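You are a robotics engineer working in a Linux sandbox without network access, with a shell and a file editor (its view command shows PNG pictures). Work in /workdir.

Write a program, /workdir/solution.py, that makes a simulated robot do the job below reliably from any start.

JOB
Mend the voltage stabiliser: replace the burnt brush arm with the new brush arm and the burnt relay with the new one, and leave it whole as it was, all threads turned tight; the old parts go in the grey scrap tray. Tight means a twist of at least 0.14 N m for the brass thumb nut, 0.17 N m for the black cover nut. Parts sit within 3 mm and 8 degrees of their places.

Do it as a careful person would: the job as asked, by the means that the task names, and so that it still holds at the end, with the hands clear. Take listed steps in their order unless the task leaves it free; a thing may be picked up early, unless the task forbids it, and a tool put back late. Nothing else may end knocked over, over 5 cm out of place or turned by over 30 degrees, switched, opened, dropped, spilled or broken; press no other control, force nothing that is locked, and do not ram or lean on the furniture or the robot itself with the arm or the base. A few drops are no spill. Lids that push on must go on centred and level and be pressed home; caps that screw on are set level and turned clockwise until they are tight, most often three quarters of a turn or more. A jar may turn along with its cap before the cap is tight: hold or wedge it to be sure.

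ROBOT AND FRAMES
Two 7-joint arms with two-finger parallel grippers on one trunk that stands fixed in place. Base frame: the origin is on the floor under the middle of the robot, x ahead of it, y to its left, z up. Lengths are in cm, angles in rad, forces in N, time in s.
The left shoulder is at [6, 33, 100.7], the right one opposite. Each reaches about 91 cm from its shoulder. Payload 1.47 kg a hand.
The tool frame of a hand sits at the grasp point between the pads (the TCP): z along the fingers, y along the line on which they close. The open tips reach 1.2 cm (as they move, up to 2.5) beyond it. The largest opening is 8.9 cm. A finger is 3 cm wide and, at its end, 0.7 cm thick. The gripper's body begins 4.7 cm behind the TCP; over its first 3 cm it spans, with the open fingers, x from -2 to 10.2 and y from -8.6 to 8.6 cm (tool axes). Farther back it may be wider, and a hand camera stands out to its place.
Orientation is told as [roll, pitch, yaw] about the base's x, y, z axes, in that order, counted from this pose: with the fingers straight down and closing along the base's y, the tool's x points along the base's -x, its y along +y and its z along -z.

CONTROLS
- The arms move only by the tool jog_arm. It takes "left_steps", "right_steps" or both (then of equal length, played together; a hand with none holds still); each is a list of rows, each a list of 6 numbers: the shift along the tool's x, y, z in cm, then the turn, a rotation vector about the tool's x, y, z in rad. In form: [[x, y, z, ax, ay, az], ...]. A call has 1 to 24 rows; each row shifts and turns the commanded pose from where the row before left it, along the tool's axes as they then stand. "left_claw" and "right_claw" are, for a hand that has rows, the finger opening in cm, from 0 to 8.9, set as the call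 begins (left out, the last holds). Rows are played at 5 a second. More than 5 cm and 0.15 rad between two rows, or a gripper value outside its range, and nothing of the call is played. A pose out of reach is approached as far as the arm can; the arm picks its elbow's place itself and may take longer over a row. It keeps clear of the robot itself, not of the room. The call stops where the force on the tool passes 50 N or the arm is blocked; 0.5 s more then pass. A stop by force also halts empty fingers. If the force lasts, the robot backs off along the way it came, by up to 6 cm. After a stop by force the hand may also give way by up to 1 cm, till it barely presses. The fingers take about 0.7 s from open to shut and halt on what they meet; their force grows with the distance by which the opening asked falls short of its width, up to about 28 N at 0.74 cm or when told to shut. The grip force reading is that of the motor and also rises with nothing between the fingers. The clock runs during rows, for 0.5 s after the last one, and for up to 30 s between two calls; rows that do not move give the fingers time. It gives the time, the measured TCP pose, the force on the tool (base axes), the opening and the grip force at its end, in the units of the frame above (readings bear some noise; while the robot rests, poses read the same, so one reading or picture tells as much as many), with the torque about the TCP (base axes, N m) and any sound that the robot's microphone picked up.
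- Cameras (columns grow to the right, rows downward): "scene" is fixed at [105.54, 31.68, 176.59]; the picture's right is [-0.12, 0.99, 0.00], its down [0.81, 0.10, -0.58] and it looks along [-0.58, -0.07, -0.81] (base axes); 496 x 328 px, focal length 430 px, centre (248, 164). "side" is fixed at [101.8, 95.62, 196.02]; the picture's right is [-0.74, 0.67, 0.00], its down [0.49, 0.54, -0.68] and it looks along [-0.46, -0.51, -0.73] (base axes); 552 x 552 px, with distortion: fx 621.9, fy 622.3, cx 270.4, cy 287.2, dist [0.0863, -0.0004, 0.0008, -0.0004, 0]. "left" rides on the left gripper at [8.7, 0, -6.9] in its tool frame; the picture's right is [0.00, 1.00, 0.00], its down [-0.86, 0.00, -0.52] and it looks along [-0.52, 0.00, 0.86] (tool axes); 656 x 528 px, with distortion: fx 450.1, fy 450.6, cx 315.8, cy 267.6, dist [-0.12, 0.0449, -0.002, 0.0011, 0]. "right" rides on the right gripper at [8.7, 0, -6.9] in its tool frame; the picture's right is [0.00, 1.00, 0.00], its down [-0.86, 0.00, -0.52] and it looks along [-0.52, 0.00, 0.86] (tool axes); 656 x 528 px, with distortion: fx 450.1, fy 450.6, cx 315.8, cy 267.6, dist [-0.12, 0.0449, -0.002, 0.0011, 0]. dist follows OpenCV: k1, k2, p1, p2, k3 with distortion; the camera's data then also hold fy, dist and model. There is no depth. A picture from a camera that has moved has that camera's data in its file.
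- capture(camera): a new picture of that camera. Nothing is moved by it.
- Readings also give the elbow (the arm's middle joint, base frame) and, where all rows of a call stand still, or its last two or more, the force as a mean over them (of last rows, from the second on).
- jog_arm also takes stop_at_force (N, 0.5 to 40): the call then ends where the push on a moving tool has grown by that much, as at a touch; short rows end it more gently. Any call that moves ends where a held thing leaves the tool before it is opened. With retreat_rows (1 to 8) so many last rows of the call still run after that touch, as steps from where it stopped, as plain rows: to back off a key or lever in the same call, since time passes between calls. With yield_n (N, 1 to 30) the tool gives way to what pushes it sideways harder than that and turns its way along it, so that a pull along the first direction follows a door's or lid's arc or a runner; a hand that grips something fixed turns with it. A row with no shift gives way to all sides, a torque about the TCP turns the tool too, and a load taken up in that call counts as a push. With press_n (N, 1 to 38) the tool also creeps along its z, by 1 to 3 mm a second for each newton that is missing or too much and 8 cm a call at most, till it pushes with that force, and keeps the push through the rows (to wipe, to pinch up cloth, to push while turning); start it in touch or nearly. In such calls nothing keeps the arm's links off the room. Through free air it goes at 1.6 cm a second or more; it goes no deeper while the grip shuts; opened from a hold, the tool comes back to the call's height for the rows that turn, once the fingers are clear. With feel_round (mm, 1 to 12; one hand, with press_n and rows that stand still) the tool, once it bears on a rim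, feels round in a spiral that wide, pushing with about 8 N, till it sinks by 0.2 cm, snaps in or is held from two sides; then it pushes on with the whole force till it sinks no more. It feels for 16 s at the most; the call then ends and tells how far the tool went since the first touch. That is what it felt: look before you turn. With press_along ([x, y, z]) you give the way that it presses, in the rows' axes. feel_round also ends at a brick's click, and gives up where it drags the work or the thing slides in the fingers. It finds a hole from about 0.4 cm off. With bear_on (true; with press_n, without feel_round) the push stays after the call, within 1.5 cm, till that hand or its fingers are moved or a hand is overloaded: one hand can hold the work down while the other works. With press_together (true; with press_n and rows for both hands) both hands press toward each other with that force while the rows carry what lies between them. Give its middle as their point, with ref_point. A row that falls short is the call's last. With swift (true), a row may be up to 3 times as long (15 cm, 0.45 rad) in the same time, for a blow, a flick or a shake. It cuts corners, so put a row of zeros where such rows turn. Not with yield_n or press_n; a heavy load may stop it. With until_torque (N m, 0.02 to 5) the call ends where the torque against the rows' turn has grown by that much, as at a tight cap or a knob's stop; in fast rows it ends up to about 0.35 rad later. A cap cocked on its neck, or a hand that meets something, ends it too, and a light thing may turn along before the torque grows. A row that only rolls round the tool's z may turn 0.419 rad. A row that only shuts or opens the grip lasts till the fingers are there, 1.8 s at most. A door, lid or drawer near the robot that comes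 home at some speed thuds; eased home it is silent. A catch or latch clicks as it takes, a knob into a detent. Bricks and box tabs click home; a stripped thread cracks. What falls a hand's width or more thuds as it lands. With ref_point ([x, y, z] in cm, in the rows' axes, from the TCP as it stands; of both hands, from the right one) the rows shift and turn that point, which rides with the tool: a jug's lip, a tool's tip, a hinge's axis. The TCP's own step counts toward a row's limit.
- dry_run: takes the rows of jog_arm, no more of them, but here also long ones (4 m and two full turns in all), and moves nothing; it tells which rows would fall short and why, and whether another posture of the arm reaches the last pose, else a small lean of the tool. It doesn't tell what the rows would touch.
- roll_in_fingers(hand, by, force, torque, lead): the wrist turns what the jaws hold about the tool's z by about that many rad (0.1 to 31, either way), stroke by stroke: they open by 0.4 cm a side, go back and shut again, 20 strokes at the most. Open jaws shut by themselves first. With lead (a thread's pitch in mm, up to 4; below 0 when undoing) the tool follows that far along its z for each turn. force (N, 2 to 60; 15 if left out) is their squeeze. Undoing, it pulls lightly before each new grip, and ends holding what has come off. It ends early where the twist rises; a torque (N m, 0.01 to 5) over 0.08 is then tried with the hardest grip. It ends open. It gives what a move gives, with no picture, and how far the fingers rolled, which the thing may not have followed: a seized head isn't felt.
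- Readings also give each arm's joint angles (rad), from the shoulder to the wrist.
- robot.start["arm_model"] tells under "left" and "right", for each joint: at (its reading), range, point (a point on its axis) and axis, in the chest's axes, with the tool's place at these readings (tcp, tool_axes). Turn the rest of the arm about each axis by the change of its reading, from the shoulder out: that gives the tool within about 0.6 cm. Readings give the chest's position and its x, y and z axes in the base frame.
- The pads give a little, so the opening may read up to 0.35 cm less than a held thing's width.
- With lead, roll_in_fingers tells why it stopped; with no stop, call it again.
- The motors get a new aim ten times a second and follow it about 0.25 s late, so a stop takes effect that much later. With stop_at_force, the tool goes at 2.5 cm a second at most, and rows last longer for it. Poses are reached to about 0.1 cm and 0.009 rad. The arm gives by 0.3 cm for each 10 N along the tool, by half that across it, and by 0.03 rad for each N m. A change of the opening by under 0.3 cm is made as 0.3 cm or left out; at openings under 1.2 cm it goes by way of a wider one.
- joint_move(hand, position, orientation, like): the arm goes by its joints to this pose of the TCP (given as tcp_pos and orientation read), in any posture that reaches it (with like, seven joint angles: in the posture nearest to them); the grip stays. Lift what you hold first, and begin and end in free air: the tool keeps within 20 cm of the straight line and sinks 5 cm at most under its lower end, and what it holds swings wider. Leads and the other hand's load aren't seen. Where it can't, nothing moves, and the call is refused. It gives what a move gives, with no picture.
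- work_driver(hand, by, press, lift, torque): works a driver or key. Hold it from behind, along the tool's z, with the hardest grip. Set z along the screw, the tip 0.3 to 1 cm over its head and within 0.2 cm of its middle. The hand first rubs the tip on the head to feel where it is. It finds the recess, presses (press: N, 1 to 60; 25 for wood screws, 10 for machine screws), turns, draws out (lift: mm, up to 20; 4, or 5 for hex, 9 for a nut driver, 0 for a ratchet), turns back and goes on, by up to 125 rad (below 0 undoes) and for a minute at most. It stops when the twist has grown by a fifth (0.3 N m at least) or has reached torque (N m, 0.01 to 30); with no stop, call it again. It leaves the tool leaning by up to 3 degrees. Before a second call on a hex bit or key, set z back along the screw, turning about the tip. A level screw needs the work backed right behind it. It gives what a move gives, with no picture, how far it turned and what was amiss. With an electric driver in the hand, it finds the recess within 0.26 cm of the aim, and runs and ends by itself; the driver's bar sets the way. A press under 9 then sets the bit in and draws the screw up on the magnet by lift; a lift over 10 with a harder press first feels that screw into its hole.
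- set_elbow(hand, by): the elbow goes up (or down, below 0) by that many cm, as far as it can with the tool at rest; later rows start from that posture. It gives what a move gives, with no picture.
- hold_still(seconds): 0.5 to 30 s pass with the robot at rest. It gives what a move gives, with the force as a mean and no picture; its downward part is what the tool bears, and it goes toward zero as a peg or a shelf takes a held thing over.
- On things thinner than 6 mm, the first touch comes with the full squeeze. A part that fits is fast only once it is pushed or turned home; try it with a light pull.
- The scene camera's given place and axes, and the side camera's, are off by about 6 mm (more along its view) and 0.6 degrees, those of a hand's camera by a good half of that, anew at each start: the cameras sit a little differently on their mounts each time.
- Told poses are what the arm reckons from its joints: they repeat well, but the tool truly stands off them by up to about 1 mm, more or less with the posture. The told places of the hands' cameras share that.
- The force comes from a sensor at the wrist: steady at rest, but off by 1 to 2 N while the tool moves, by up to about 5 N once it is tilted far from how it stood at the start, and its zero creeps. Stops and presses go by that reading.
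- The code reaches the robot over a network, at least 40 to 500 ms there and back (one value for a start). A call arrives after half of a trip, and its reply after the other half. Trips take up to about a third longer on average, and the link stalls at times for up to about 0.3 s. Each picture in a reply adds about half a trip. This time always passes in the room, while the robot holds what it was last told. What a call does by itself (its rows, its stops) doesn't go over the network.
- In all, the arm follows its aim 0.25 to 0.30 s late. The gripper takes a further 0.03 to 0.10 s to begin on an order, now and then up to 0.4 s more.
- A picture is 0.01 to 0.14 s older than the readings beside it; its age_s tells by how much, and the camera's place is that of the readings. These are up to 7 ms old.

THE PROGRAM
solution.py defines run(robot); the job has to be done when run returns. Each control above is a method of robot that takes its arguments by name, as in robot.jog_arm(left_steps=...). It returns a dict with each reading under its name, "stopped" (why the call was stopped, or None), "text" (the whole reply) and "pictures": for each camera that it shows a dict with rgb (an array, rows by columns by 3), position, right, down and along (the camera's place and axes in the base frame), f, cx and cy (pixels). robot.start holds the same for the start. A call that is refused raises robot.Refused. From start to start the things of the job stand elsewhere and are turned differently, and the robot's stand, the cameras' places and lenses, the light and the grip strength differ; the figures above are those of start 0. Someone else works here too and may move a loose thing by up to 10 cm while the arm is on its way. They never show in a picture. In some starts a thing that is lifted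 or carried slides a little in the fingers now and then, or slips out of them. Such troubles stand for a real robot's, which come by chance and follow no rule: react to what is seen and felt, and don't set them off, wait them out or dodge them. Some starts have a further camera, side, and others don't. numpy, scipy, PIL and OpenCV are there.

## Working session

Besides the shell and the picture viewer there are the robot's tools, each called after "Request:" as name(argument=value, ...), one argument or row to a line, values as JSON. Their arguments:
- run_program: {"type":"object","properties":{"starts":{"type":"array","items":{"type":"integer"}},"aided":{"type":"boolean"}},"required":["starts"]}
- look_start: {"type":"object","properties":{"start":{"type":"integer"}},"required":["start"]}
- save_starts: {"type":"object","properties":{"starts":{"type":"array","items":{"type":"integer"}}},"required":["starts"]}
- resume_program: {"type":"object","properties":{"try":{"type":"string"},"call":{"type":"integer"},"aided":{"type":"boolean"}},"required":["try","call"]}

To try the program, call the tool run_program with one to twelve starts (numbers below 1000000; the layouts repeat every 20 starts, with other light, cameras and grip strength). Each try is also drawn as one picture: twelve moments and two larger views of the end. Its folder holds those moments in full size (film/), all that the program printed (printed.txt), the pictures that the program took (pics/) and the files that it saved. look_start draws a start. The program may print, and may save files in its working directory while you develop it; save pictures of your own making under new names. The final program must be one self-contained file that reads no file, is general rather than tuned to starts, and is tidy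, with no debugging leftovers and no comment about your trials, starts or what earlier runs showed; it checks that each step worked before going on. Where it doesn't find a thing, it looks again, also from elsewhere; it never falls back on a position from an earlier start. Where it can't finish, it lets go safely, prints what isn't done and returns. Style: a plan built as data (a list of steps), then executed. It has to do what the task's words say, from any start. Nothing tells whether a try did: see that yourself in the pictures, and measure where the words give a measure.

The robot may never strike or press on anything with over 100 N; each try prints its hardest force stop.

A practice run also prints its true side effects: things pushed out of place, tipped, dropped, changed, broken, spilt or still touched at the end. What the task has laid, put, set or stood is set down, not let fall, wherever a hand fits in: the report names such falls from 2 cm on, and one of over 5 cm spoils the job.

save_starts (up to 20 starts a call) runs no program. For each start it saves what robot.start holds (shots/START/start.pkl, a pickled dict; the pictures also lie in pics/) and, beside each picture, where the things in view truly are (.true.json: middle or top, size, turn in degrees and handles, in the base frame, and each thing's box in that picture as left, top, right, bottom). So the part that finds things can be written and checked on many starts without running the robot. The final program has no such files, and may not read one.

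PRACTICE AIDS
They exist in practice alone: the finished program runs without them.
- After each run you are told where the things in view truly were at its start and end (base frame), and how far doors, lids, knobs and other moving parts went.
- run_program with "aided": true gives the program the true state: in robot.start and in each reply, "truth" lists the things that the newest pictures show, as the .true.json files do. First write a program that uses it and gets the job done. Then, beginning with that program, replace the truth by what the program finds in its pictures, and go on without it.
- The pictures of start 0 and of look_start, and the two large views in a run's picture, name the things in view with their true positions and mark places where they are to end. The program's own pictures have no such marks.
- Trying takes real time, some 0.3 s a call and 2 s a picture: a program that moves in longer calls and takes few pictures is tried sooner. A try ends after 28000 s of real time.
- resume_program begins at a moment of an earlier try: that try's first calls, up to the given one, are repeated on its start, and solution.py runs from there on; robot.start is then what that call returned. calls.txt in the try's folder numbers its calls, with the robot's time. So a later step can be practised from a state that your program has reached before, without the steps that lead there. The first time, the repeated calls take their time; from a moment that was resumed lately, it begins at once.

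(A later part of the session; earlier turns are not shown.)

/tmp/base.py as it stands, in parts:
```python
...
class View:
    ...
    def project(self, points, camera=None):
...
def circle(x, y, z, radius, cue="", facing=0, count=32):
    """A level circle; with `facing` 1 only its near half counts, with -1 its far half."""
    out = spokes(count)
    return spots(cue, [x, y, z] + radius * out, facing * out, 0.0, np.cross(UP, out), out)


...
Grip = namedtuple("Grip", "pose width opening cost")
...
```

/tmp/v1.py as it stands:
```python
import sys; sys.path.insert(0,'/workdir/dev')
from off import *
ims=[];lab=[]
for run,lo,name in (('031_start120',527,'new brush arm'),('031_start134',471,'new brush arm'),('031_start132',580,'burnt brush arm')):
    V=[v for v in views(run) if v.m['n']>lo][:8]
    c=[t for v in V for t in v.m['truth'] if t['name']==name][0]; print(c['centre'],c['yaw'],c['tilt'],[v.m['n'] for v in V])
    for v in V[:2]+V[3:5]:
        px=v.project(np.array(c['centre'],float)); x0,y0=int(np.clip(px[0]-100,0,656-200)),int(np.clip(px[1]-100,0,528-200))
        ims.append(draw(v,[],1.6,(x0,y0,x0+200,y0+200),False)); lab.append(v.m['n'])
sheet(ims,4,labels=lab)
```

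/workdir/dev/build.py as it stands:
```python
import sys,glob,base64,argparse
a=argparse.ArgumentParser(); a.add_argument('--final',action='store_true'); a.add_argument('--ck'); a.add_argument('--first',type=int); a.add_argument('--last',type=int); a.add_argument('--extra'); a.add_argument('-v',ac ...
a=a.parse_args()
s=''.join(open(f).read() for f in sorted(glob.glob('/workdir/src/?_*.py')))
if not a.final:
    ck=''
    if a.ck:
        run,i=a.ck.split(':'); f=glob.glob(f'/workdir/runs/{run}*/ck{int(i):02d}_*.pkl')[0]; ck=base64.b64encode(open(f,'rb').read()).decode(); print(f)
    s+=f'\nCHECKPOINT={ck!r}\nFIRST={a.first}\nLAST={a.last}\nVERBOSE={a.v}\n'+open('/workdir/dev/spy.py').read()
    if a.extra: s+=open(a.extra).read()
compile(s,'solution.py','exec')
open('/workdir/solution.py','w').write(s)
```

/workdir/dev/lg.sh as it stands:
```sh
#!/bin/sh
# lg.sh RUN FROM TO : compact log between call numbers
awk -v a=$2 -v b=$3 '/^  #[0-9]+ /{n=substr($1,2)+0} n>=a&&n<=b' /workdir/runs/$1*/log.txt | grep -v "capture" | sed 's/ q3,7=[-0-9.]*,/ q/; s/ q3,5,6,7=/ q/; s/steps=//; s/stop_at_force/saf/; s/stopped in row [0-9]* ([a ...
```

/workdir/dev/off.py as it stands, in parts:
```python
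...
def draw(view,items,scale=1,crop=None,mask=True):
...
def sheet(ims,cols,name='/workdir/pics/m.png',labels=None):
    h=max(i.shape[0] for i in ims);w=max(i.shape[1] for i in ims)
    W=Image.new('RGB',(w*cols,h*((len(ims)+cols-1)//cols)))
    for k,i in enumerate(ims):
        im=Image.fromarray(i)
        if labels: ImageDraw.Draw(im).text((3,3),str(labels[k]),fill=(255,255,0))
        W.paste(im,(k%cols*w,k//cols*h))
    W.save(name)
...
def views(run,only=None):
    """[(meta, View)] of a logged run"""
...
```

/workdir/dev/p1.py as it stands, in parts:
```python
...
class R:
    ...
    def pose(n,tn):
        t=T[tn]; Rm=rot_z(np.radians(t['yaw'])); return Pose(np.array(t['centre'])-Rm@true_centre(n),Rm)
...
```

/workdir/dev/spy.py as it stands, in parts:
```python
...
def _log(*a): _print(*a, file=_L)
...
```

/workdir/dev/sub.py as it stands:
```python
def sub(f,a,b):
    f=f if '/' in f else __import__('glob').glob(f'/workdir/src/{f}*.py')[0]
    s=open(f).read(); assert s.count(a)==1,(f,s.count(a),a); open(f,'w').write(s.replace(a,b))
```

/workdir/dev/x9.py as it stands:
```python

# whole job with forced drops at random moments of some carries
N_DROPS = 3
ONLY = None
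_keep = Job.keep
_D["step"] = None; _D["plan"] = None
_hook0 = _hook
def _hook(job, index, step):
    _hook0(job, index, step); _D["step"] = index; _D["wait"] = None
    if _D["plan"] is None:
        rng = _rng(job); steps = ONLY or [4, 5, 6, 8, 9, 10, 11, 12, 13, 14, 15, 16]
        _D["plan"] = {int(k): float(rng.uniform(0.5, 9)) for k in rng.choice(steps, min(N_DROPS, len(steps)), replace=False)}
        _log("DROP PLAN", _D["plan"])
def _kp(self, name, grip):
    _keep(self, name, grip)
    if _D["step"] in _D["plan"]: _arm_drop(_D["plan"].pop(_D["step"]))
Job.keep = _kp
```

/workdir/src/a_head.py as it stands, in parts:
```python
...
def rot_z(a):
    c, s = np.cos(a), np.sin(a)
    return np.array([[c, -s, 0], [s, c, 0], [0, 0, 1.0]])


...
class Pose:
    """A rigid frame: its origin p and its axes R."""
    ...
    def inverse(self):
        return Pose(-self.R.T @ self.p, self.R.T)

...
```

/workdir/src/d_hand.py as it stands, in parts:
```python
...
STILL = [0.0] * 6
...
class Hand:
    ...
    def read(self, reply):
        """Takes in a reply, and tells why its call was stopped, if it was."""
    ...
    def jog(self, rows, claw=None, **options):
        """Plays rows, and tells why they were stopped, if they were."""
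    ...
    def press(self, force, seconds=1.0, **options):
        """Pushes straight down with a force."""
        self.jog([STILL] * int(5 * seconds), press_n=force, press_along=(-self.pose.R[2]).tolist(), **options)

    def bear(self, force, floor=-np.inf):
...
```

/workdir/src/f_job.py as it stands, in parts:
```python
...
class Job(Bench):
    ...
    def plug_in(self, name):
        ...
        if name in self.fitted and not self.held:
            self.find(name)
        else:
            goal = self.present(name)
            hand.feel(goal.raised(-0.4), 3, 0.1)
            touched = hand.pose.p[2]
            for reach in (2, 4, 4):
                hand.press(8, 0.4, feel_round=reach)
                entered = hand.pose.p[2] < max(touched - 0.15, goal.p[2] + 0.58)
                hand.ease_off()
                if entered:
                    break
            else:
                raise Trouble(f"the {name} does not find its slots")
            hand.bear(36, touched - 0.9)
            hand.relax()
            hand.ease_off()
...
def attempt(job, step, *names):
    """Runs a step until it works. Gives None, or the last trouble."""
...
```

```bash
cd /workdir; sh dev/lg.sh 053_start406 516 620 150 | grep -v "match new\|cpu\|look_at\|bear\|unplug " | head -70
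```

```text
 #516 t1042.9 before hold_still seconds=0.5 > p[53.73,8.1,84.61] F[9.21,13.5,6.76] Tz-0.13 w2.12 q0.27,0.02,0.52,-0.42 
 #517 t1044.2 before>recover 3:[0] > p[53.72,8.1,84.61] F[9.31,13.62,6.76] Tz-0.12 w2.12 q0.27,0.02,0.52,-0.42 
 #518 t1046.0 recover>feel 7:[0.66,-0.01,-2.93] saf=15 > p[52.89,7.46,84.65] F[-2.4,0.3,0.7] Tz-0.21 w2.12 q0.3,0.06,0.55,-0.48 STOP 
 #519 t1047.5 let_go>ease_off 4:[-0.03,0.05,-0.03] > p[52.89,7.46,84.65] F[-1.8,-0.03,0.63] Tz-0.2 w2.12 q0.3,0.06,0.54,-0.48 
 #520 t1048.7 let_go>claw 1:[0] claw=3.2 > p[53.08,7.57,84.64] F[-0.02,0.61,-0.08] Tz-0.02 w3.2 q0.3,0.04,0.54,-0.46 
 #521 t1050.8 recover>feel 7:[0.65,0.04,-2.93] saf=15 > p[52.97,7.57,87.74] F[0.6,0.4,-0.4] Tz-0.02 w3.2 q0.3,0.06,0.62,-0.47 
STEP 13 ('plug_in', 'new relay') call 521 t1050.8 level 75.93
 #522 t1052.2 travel>move 3:[0.45,0.02,-2.05] > p[52.92,7.56,89.8] F[0.4,0.8,-0.3] Tz-0.02 w3.2 q0.31,0.07,0.67,-0.47 
 TRUE voltage stabiliser 51.0 11.4 81.1 -54.0 0
 TRUE new brush arm 50.8 12.4 81.8 -54.0 0
 TRUE red steel cover 57.0 38.0 81.6 7.0 0
 TRUE new relay 53.1 7.0 80.6 -52.0 1
 TRUE brass thumb nut 49.8 13.7 83.3 -46.0 0
 TRUE black cover nut 47.1 -4.9 76.8 -116.0 0
 TRUE black cover nut 64.9 20.1 76.8 35.0 0
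 TRUE burnt brush arm 66.6 -23.3 77.0 -44.0 9
 TRUE burnt relay 65.9 -27.9 77.4 46.0 90
 TRUE green spares tray 62.0 -8.2 76.8 -98.0 0
 TRUE grey scrap tray 66.6 -24.6 77.4 -105.0 0
 match chassis n5 (51.73,11.94,75.93 y-50.5 t0.0) -> (51.42,12.12,75.93 y-49.6 t0.0) mid[51.42, 12.12, 76.36] g0.10
 match chassis n9 (50.95,11.16,75.93 y-60.5 t0.0) -> (51.00,11.27,75.93 y-53.7 t0.0) mid[51.0, 11.27, 76.36] g0.64
 match chassis n5 (51.00,11.27,75.93 y-53.7 t0.0) -> (51.00,11.27,75.93 y-53.7 t0.0) mid[51.0, 11.27, 76.36] g0.64
 match chassis n5 (51.00,11.27,75.93 y-53.7 t0.0) -> (50.99,11.29,75.93 y-53.7 t0.0) mid[50.99, 11.29, 76.36] g0.63
 match chassis n4 (51.00,11.27,75.93 y-53.7 t0.0) -> (50.99,11.29,75.93 y-53.7 t0.0) mid[50.99, 11.29, 76.36] g0.57
 match chassis n5 (50.99,11.29,75.93 y-53.7 t0.0) -> (50.99,11.29,75.93 y-53.7 t0.0) mid[50.99, 11.29, 76.36] g0.57
 match chassis n5 (50.99,11.29,75.93 y-53.7 t0.0) -> (51.02,11.30,75.93 y-53.7 t0.0) mid[51.02, 11.3, 76.36] g0.65
 #540 t1090.0 stand_by>travel 24:[-4.41,-4.65,-1.02,0,0,-3.09] > p[53.17,21.04,95.87] F[0.5,0.8,-0.2] Tz0.01 w7.0 q0.27,-0.01,1.09,0.9 
 #541 t1091.0 hold_down>claw 1:[0] claw=0.0 -> r p[27.92,-52.02,105.93] F[-0.43,0.13,0.19] Tz0.0 w0.0 q-0.01,-0.0,1.45,1.23 
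 #542 t1096.0 hold_down>swing joint_move -> r p[48.21,2.47,95.24] F[0.2,-1.4,-0.4] Tz0.19 w0.0 q0.04,-1.68,0.95,-2.39 
 #543 t1097.7 hold_down>move 5:[0.04,6.97,2.84] -> r p[48.28,2.38,87.65] F[0.4,-1.3,-0.4] Tz0.18 w0.0 q0.04,-1.81,0.98,-2.17 
 #544 t1098.6 hold_down>settle 1:[-0.02,-0.03,-0.07,0,0.01,-0.01] -> r p[48.14,2.44,87.79] F[0.4,-1.3,-0.4] Tz0.16 w0.0 q0.05,-1.8,0.97,-2.19 
 #545 t1099.6 hold_down>settle 1:[0.02,0.03,0.08] -> r p[48.26,2.4,87.65] F[0.2,-1.3,-0.5] Tz0.17 w0.0 q0.05,-1.79,0.99,-2.19 
 #546 t1100.5 hold_down>settle 1:[0,-0.03,-0.03] -> r p[48.27,2.39,87.77] F[0.3,-1.3,-0.5] Tz0.16 w0.0 q0.05,-1.79,0.98,-2.18 
 #547 t1101.9 hold_down>tare 3:[0] -> r p[48.19,2.38,87.71] F[0.28,-1.27,-0.45] Tz0.15 w0.0 q0.05,-1.79,0.99,-2.18 
 #548 t1105.8 hold_down>feel 20:[-0.02,2.12,0.89] saf=4 -> r p[48.22,2.37,86.21] F[0.2,-1.1,0.0] Tz0.16 w0.0 q0.05,-1.83,0.99,-2.14 STOP 
 #559 t1123.4 unplug>travel 7:[-8.28,11.28,1.11] claw=3.8 > p[53.17,7.03,94.79] F[0.2,0.6,-0.1] Tz0.0 w3.8 q0.36,-0.1,1.11,1.21 
 #560 t1124.9 descend>travel 4:[0.04,0,7.77] claw=3.8 > p[53.19,7.05,86.98] F[0.2,0.5,-0.2] Tz0.01 w3.8 q0.34,-0.14,0.91,1.23 
 #561 t1126.1 descend>feel 2:[0,0.01,0.99] saf=7 > p[53.22,7.03,86.07] F[0.3,0.7,0.0] Tz0.01 w3.8 q0.33,-0.16,0.89,1.25 
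 match chassis n5 (51.02,11.30,75.93 y-53.7 t0.0) -> (50.98,11.28,75.93 y-53.6 t0.0) mid[50.98, 11.28, 76.36] g0.35
 #563 t1127.7 reach>move 2:[0.06,-0.01,0,0,-0.01,0.0] > p[53.23,7.08,86.03] F[0.2,0.7,-0.2] Tz0.01 w3.8 q0.34,-0.15,0.89,1.23 
 #564 t1130.2 reach>feel 9:[0.03,0.02,3.26,0,0,-0.01] saf=6 > p[53.17,7.08,82.75] F[0.5,0.7,-0.1] Tz0.01 w3.8 q0.32,-0.18,0.82,1.26 
 #565 t1131.2 reach>settle 1:[0.07,0.06,-0.02,0,0,0.01] > p[53.35,7.08,82.81] F[0.2,0.9,-0.3] Tz0.01 w3.8 q0.32,-0.18,0.82,1.25 
 #566 t1132.1 reach>settle 1:[-0.05,-0.03,0.03] > p[53.35,7.07,82.79] F[0.6,0.6,0.2] Tz0.01 w3.8 q0.32,-0.18,0.82,1.25 
 #567 t1133.0 reach>settle 1:[-0.04,-0.03,0.01] > p[53.19,7.06,82.77] F[0.7,0.3,-0.1] Tz0.01 w3.8 q0.32,-0.17,0.81,1.25 
 #568 t1134.4 unplug>tare 3:[0] > p[53.21,7.06,82.79] F[0.44,0.42,-0.13] Tz0.01 w3.8 q0.32,-0.17,0.81,1.25 
 #569 t1135.7 shut_on>claw 1:[0] claw=0.0 > p[53.17,7.07,82.73] F[0.4,0.85,0.24] Tz0.05 w2.84 q0.32,-0.18,0.81,1.25 
 #575 t1145.0 unplug>move 6:[0.02,0.04,-8.0] > p[53.23,7.03,91.98] F[0.6,0.6,-0.4] Tz0.01 w2.84 q0.34,-0.11,1.03,1.21 
 #576 t1148.0 stand_by>travel 7:[8.27,-11.28,-3.99] > p[53.36,21.03,95.87] F[0.3,0.7,-0.2] Tz0.01 w2.84 q0.24,-0.02,1.08,0.89 
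 #577 t1149.1 release_chassis>relax 2:[-0.43,-1.94,-0.46,0.04,0,0.03] -> r p[48.21,2.37,86.2] F[0.2,-1.4,0.7] Tz0.16 w0.0 q0.05,-1.83,0.99,-2.14 
 #578 t1151.4 release_chassis>move 8:[-0.05,-9.28,-3.72] -> r p[48.19,2.39,96.17] F[0.3,-1.1,-0.4] Tz0.15 w0.0 q0.06,-1.68,0.94,-2.4 
 #579 t1156.4 release_chassis>swing joint_move -> r p[27.94,-51.95,105.9] F[-0.3,0.1,0.0] Tz0.0 w0.0 q-0.0,-0.01,1.45,1.24 
 #580 t1159.4 present>travel 7:[-8.4,11.19,7.87,0.01,0,-0.0] > p[53.14,7.1,88.07] F[0.4,0.9,-0.3] Tz0.01 w2.84 q0.32,-0.12,0.94,1.22 
 TRUE new relay 53.1 7.0 85.9 -53.0 0
 match chassis n5 (51.02,11.30,75.93 y-53.7 t0.0) -> (50.98,11.32,75.93 y-53.7 t0.0) mid[50.98, 11.32, 76.36] g0.42
 match chassis n9 (57.24,20.63,75.93 y-43.7 t0.0) -> (60.73,17.19,75.93 y-54.2 t0.0) mid[60.73, 17.19, 76.36] g0.08
 match chassis n5 (60.73,17.19,75.93 y-54.2 t0.0) -> (60.41,18.25,75.93 y-53.7 t0.0) mid[60.41, 18.25, 76.36] g0.17
 TRUE new relay 51.0 11.4 92.8 -45.0 0
 match chassis n5 (51.02,11.30,75.93 y-53.7 t0.0) -> (51.01,11.28,75.93 y-53.7 t0.0) mid[51.01, 11.28, 76.36] g0.71
 #584 t1163.8 descend>travel 5:[-1.28,4.71,6.94,0,0,0.13] > p[53.25,7.03,88.02] F[0.5,0.8,-0.2] Tz0.01 w2.8 q0.36,-0.14,0.94,1.24 
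 #585 t1166.0 descend>feel 7:[-0.05,-0.05,3.07] saf=7 > p[53.08,7.04,84.94] F[0.4,0.6,-0.2] Tz0.01 w2.8 q0.35,-0.17,0.87,1.25 
 TRUE new relay 53.1 7.0 82.8 -53.0 0
 GRASP new relay [-0.1 -0. 0.04] [-0.01 0. 0.01] 1.3 
 match chassis n5 (51.01,11.28,75.93 y-53.7 t0.0) -> (50.98,11.31,75.93 y-53.6 t0.0) mid[50.98, 11.31, 76.36] g0.54
 #587 t1167.8 present>tare 3:[0] > p[53.09,7.05,84.97] F[0.54,0.56,-0.39] Tz0.01 w2.8 q0.35,-0.17,0.87,1.25 
 #588 t1169.4 present>feel 4:[0.04,0.07,0.96] saf=4 > p[53.18,7.04,83.98] F[0.6,0.7,-0.3] Tz0.01 w2.8 q0.34,-0.18,0.84,1.27 
 #589 t1171.5 plug_in>feel 17:[-0.03,0.01,1.67] saf=3 > p[53.19,7.05,83.45] F[0.5,0.7,0.2] Tz0.02 w2.8 q0.34,-0.19,0.83,1.27 STOP 
 #590 t1177.7 plug_in>press 2:[0] press_n=8 press_along=[-0.0, 0.0, 1.0] feel_round=2 > p[53.06,7.14,83.25] F[-1.18,2.45,6.76] Tz0.0 w2.8 q0.34,-0.18,
 #591 t1179.3 plug_in>ease_off 4:[0,-0.06,-0.25] > p[53.06,7.15,83.5] F[2.04,-1.45,-0.82] Tz0.0 w2.8 q0.34,-0.18,0.77,1.24 
 #592 t1180.8 plug_in>ease_off 4:[0,0.06,0] > p[53.07,7.14,83.51] F[1.19,-0.45,-0.09] Tz0.0 w2.8 q0.34,-0.18,0.77,1.24 
 #611 t1209.7 plug_in>relax 2:[0.52,0.97,-2.57,-0.02,0.02,0.0] > p[53.14,7.15,82.5] F[1.1,0.0,0.1] Tz0.0 w2.8 q0.33,-0.18,0.75,1.25 
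```

```bash
cd /workdir && cat > /tmp/e3.py <<'EOF'
exec(open('/workdir/dev/sub.py').read())
sub('d_hand','''        """Pushes straight down with a force."""
        self.jog([STILL] * int(5 * seconds), press_n=force, press_along=(-self.pose.R[2]).tolist(), **options)
''','''        """Pushes straight down with a force, and then reads what is left of it."""
        self.jog([STILL] * int(5 * seconds), press_n=force, press_along=(-self.pose.R[2]).tolist(), **options)
        self.jog([STILL] * 3)
''')
sub('f_job','max(touched - 0.15, goal.p[2] + 0.58)','max(touched - 0.1, goal.p[2] + 0.58)')
EOF
python /tmp/e3.py; cat > /tmp/x.py <<'EOF'

def before(job):
    h = job.left
    h.read(job.robot.hold_still(seconds=0.5))
    job.held = "new relay"; job.grasp = Pose([0.3, 0, 3.9], (h.pose.R.T @ rot_z(h.pose.yaw))); job.grip = Grip(job.grasp.inverse(), 2.1, 3.2, 0); h.load = 2.1
    h.wary = True; job.doubts = 2
    _log("RESULT", attempt(job, "recover"), job.held)
    _log("RESULT", attempt(job, "withdraw"), job.held)
EOF
python dev/build.py --ck 051_start406:13 --last 13 --extra /tmp/x.py
```

```text
/workdir/runs/051_start406/ck13_515.pkl
```

Request:
resume_program(
  try="051_start406",
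  call=564,
  aided=true,
)

```text
start 406: the program ran to its end; ended at 1112 s after 20 calls; force stops 1, the hardest at 50 N; side effects: none; picture: runs/054_start406/film.png
truly, at the start (base frame, cm): voltage stabiliser middle [51.7, 12.0, 81.1], turned -51.0 degrees; new brush arm middle [59.0, -7.9, 77.6], turned -98.0 degrees; red steel cover middle [51.7, 12.0, 82.4], turned -51.0 degrees; new relay middle [65.0, -8.7, 78.9], turned -98.0 degrees; black cover nut middle [59.2, 9.1, 85.8], turned -51.0 degrees; black cover nut middle [44.2, 14.9, 85.8], turned -51.0 degrees; scrap top [66.5, -24.5, 76.4], turned -105.0 degrees; green spares tray middle [62.0, -8.2, 76.8], turned -98.0 degrees
truly, at the end (base frame, cm): voltage stabiliser middle [57.3, 19.7, 81.7], turned 17.0 degrees; new brush arm middle [56.1, 19.9, 82.3], turned 18.0 degrees; red steel cover middle [57.0, 38.0, 81.6], turned 7.0 degrees; new relay middle [58.6, 23.6, 80.5], turned -59.0 degrees; brass thumb nut middle [54.5, 19.3, 83.7], turned 26.0 degrees; black cover nut middle [47.1, -4.9, 76.8], turned -116.0 degrees; black cover nut middle [65.2, 22.1, 76.9], turned 42.0 degrees; burnt brush arm middle [66.6, -23.3, 77.0], turned -44.0 degrees; burnt relay middle [65.9, -27.9, 77.4], turned 46.0 degrees; scrap top [66.6, -24.6, 76.4], turned -105.0 degrees
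truly, parts that move: nipper handle turns from 0 (shut) to 30 (open) degrees: 29.8 at the start, 29.8 to 29.8 on the way, 29.8 at the end
T#523 the hand met something on its way down
Trying again, because the hand met something on its way down.
T#528 the part slipped from the fingers
Trying again, because the part slipped from the fingers.
calls 535 time 1111.5
```

```bash
cd /workdir; sh dev/lg.sh 054_start406 516 620 190 | grep -v "TRUE\|cpu" | head -40
```

```text
 #516 t1053.4 before hold_still seconds=0.5 > p[57.58,23.19,86.91] F[0.23,-4.11,8.44] Tz0.1 w2.12 q0.04,-0.2,0.75,0.93 stops so far: 1, the hardest at 50 N
 #517 t1054.7 before>recover 3:[0] > p[57.57,23.19,86.92] F[0.04,-4.08,8.55] Tz0.11 w2.12 q0.04,-0.2,0.75,0.93 stops so far: 1, the hardest at 50 N
 #518 t1056.9 recover>feel 7:[0.46,-0.07,-2.96] saf=15 > p[57.46,23.57,89.29] F[0.5,0.7,-0.4] Tz0.0 w2.12 q0.04,-0.18,0.81,0.9 stops so far: 1, the hardest at 50 N
 #519 t1064.9 look_at>travel 7:[-9.5,7.06,-13.63,-0.03,-0.15,0.09] saf=14 > p[51.71,11.94,101.92] F[0.7,0.8,-0.6] Tz0.01 w2.12 q0.15,-0.02,1.27,0.9 stops so far: 1, the hardest at 50 N
 match chassis n5 (51.73,11.94,75.93 y-50.5 t0.0) -> None mid g0.00
 match chassis n9 (58.73,21.27,75.93 y19.5 t0.0) -> (59.98,19.12,75.93 y0.6 t0.0) mid[59.98, 19.12, 76.36] g0.11
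 match chassis n5 (59.98,19.12,75.93 y0.6 t0.0) -> (59.98,19.16,75.93 y0.8 t0.0) mid[59.98, 19.16, 76.36] g0.16
 #521 t1075.0 descend>travel 9:[9.72,-6.98,16.04,0.01,0.15,-0.17] saf=14 > p[57.23,23.22,87.18] F[-5.7,-3.3,9.3] Tz0.17 w2.12 q0.03,-0.18,0.74,0.98 stops so far: 1, the hardest at 50 N
 #522 t1076.0 descend>travel 1:[0.13,-0.18,0.58] saf=14 > p[57.27,23.58,87.03] F[-9.5,-1.2,16.6] Tz0.2 w2.12 q0.03,-0.19,0.74,0.98 stops so far: 1, the hardest at 50 N
 #523 t1077.2 descend>feel 9:[-0.69,0.1,4.26] saf=7 > p[57.27,23.29,87.19] F[-1.8,-4.6,3.9] Tz0.04 w2.12 q0.03,-0.18,0.73,0.98 STOP stops so far: 1, the hardest at 50 N | 
TROUBLE the hand met something on its way down @ before>attempt>recover>park>set_down>descend
PRINT Trying again, because the hand met something on its way down.
 #524 t1078.6 before>recover 3:[0] > p[57.28,23.35,87.16] F[-3.02,-4.6,4.04] Tz0.08 w2.12 q0.03,-0.18,0.74,0.97 stops so far: 1, the hardest at 50 N
 #525 t1080.7 recover>feel 7:[0.46,0.01,-2.96] saf=15 > p[57.39,23.86,89.97] F[0.3,0.6,-0.5] Tz0.0 w2.08 q0.03,-0.17,0.81,0.95 stops so far: 1, the hardest at 50 N
 #526 t1088.5 look_at>travel 7:[-10.12,6.8,-12.88,0,-0.16,0.11] saf=14 > p[51.79,11.96,101.9] F[0.6,0.6,-0.5] Tz0.01 w2.08 q0.15,-0.01,1.26,0.96 stops so far: 1, the hardest at 50 N
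 match chassis n5 (51.73,11.94,75.93 y-50.5 t0.0) -> None mid g0.00
 match chassis n9 (58.73,21.27,75.93 y19.5 t0.0) -> (59.13,23.43,75.93 y44.4 t0.0) mid[59.13, 23.43, 76.36] g0.09
 match chassis n5 (59.13,23.43,75.93 y44.4 t0.0) -> (59.08,23.66,75.93 y45.6 t0.0) mid[59.08, 23.66, 76.36] g0.10
 #528 t1098.2 descend>travel 9:[9.95,-6.74,15.93,0.01,0.16,-0.1] saf=14 > p[57.03,22.55,88.92] F[0.2,0.4,-0.2] Tz0.0 w0.0 q0.04,-0.15,0.79,0.95 STOP stops so far: 1, the hardest at 50 N | 
TROUBLE the part slipped from the fingers @ descend>travel>arrive>follow>jog>read
PRINT Trying again, because the part slipped from the fingers.
 #529 t1099.5 before>recover 3:[0] > p[57.04,22.48,88.95] F[0.37,0.46,-0.09] Tz0.0 w0.0 q0.04,-0.15,0.79,0.95 stops so far: 1, the hardest at 50 N
 #530 t1100.9 recover>claw 1:[0] claw=3.2 > p[57.04,22.48,88.95] F[0.38,0.45,-0.06] Tz0.0 w3.2 q0.04,-0.15,0.79,0.95 stops so far: 1, the hardest at 50 N
 #531 t1103.0 recover>feel 7:[0.42,0.03,-2.97] saf=15 > p[57.04,22.46,91.97] F[0.1,0.7,0.0] Tz0.0 w3.2 q0.04,-0.14,0.87,0.94 stops so far: 1, the hardest at 50 N
 #532 t1104.3 before>recover 3:[0] > p[57.04,22.46,91.93] F[0.33,0.65,0.01] Tz0.0 w3.2 q0.04,-0.14,0.87,0.94 stops so far: 1, the hardest at 50 N
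 #533 t1106.5 recover>feel 7:[0.42,0.03,-2.97] saf=15 > p[57.02,22.48,94.96] F[0.5,0.6,0.0] Tz0.0 w3.2 q0.04,-0.13,0.95,0.92 stops so far: 1, the hardest at 50 N
RESULT None None
 #534 t1110.3 withdraw>travel 15:[-0.86,-35.37,-13.96,0,-0.14,0.07] claw=8.9 > p[36.01,51.15,108.7] F[0.7,0.5,-0.4] Tz0.01 w8.84 q-0.35,-0.15,1.47,0.16 stops so far: 1, the hardest at 50 N
RESULT None None
STEP 13 end call 534 t1110.3 level 75.93
 #535 t1111.5 hold_still seconds=0.5 > p[36.01,51.15,108.7] F[0.68,0.49,-0.14] Tz0.01 w8.84 q-0.35,-0.15,1.48,0.16 stops so far: 1, the hardest at 50 N
```

```bash
cd /workdir && cut -c1-120 runs/051_start418/printed.txt; grep -n "TRUE new brush\|TRUE voltage\|TROUBLE" runs/051_start418/log.txt | cut -c1-130 | tail -14; cat dev/v1.py; grep "capture" runs/051_start418/log.txt | awk '{print $1,$3}' | sed -n 1,200p | awk '{n=substr($1,2)+0; if(n>335 && n<430) printf "%s:%s ", n, $2}'
```

```text
T#259 the part slipped from the fingers
Trying again, because the part slipped from the fingers.
drop new arm 340
T#342 the part slipped from the fingers
Trying again, because the part slipped from the fingers.
T#430 the new arm is not to be seen
Trying again, because the new arm is not to be seen.
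T#521 the new arm is not to be seen
Trying again, because the new arm is not to be seen.
T#620 the new arm is not to be seen
Trying again, because the new arm is not to be seen.
T#719 the new arm is not to be seen
Trying again, because the new arm is not to be seen.
T#820 the new arm is not to be seen
GAVE UP 10 ('put_on', 'new arm') the new arm is not to be seen
calls 824 time 1706.5
5:       TRUE voltage stabiliser 49.9 37.2 81.1 -110.0 0
6:       TRUE new brush arm 43.4 -2.3 77.6 -76.0 0
347:TROUBLE the part slipped from the fingers @ unscrew>lift_out>feel>follow>jog>read
458:       TRUE new brush arm 43.4 -2.3 77.6 -77.0 0
467:TROUBLE the part slipped from the fingers @ present>travel>arrive>follow>jog>read
474:       TRUE new brush arm 53.1 31.8 77.4 68.0 9
652:TROUBLE the new arm is not to be seen @ attempt>put_on>present>fetch_for_seat>find>locate
850:TROUBLE the new arm is not to be seen @ attempt>put_on>present>fetch_for_seat>find>locate
1065:TROUBLE the new arm is not to be seen @ attempt>put_on>present>fetch_for_seat>find>locate
1281:TROUBLE the new arm is not to be seen @ attempt>put_on>present>fetch_for_seat>find>locate
1499:TROUBLE the new arm is not to be seen @ attempt>put_on>present>fetch_for_seat>find>locate
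# show the views of a logged run between two call numbers
exec(open('/workdir/dev/off.py').read())
V=[v for v in views(sys.argv[1]) if int(sys.argv[2])<=v.m['n']<=int(sys.argv[3])]
s=float(sys.argv[4]) if len(sys.argv)>4 else 0.6
sheet([draw(v,[],s,mask=False) for v in V],3,labels=[v.m['n'] for v in V])
for v in V: print(v.m['n'],[(t['name'],t.get('centre'),t.get('yaw'),t.get('tilt')) for t in v.m['truth'] or [] if len(sys.argv)>5 and sys.argv[5] in t['name']])
336:keep>view 347:look>view 349:look>view 351:look>view 354:look>view 356:look>view 358:look>view 361:look>view 363:look>view 365:look>view 368:look>view 370:look>view 372:look>view 374:look>view 376:look>view 378:look>view 381:look>view 383:look>view 385:look>view 387:look>view 389:look>view 391:look>view 394:look>view 398:look>view 400:look>view 402:look>view 404:look>view 406:look>view 409:look>view 411:look>view 413:look>view 415:look>view 417:look>view 419:look>view 422:look>view 425:look>view 427:look>view 
```

```bash
cd /workdir && cat > /tmp/v.py <<'EOF'
exec(open('/workdir/dev/off.py').read())
V=views('051_start418',only={347,349,351,354,356,358})
ims=[]
for v in V:
    im=draw(v,[],0.7,mask=False); c=v.project(np.array([53.1,31.8,77.4]))*0.7
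    cv2.circle(im,tuple(int(x) for x in c),28,(255,0,255),1); ims.append(im)
sheet(ims,3,labels=[v.m['n'] for v in V])
EOF
OMP_NUM_THREADS=1 python /tmp/v.py
```

```text
(no output)
```

View /workdir/pics/m.png

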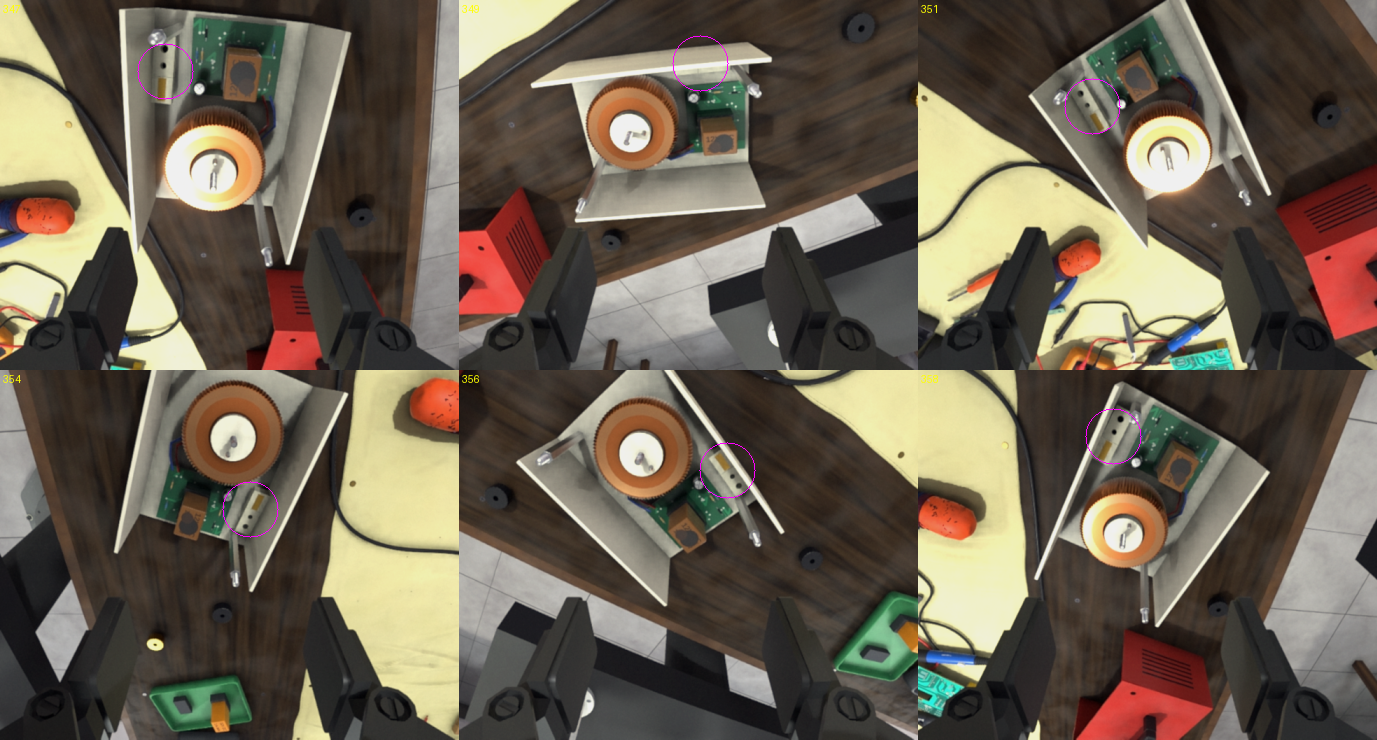

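```bash
cd /workdir && awk 'length>120' src/*.py; cp -r src old/src_055; cat dev/x7.py dev/x9.py > /tmp/x.py; python dev/build.py --extra /tmp/x.py; df -h /workdir | tail -1
```

```text
/dev/vda        252G  7.9G   74G  10% /
```

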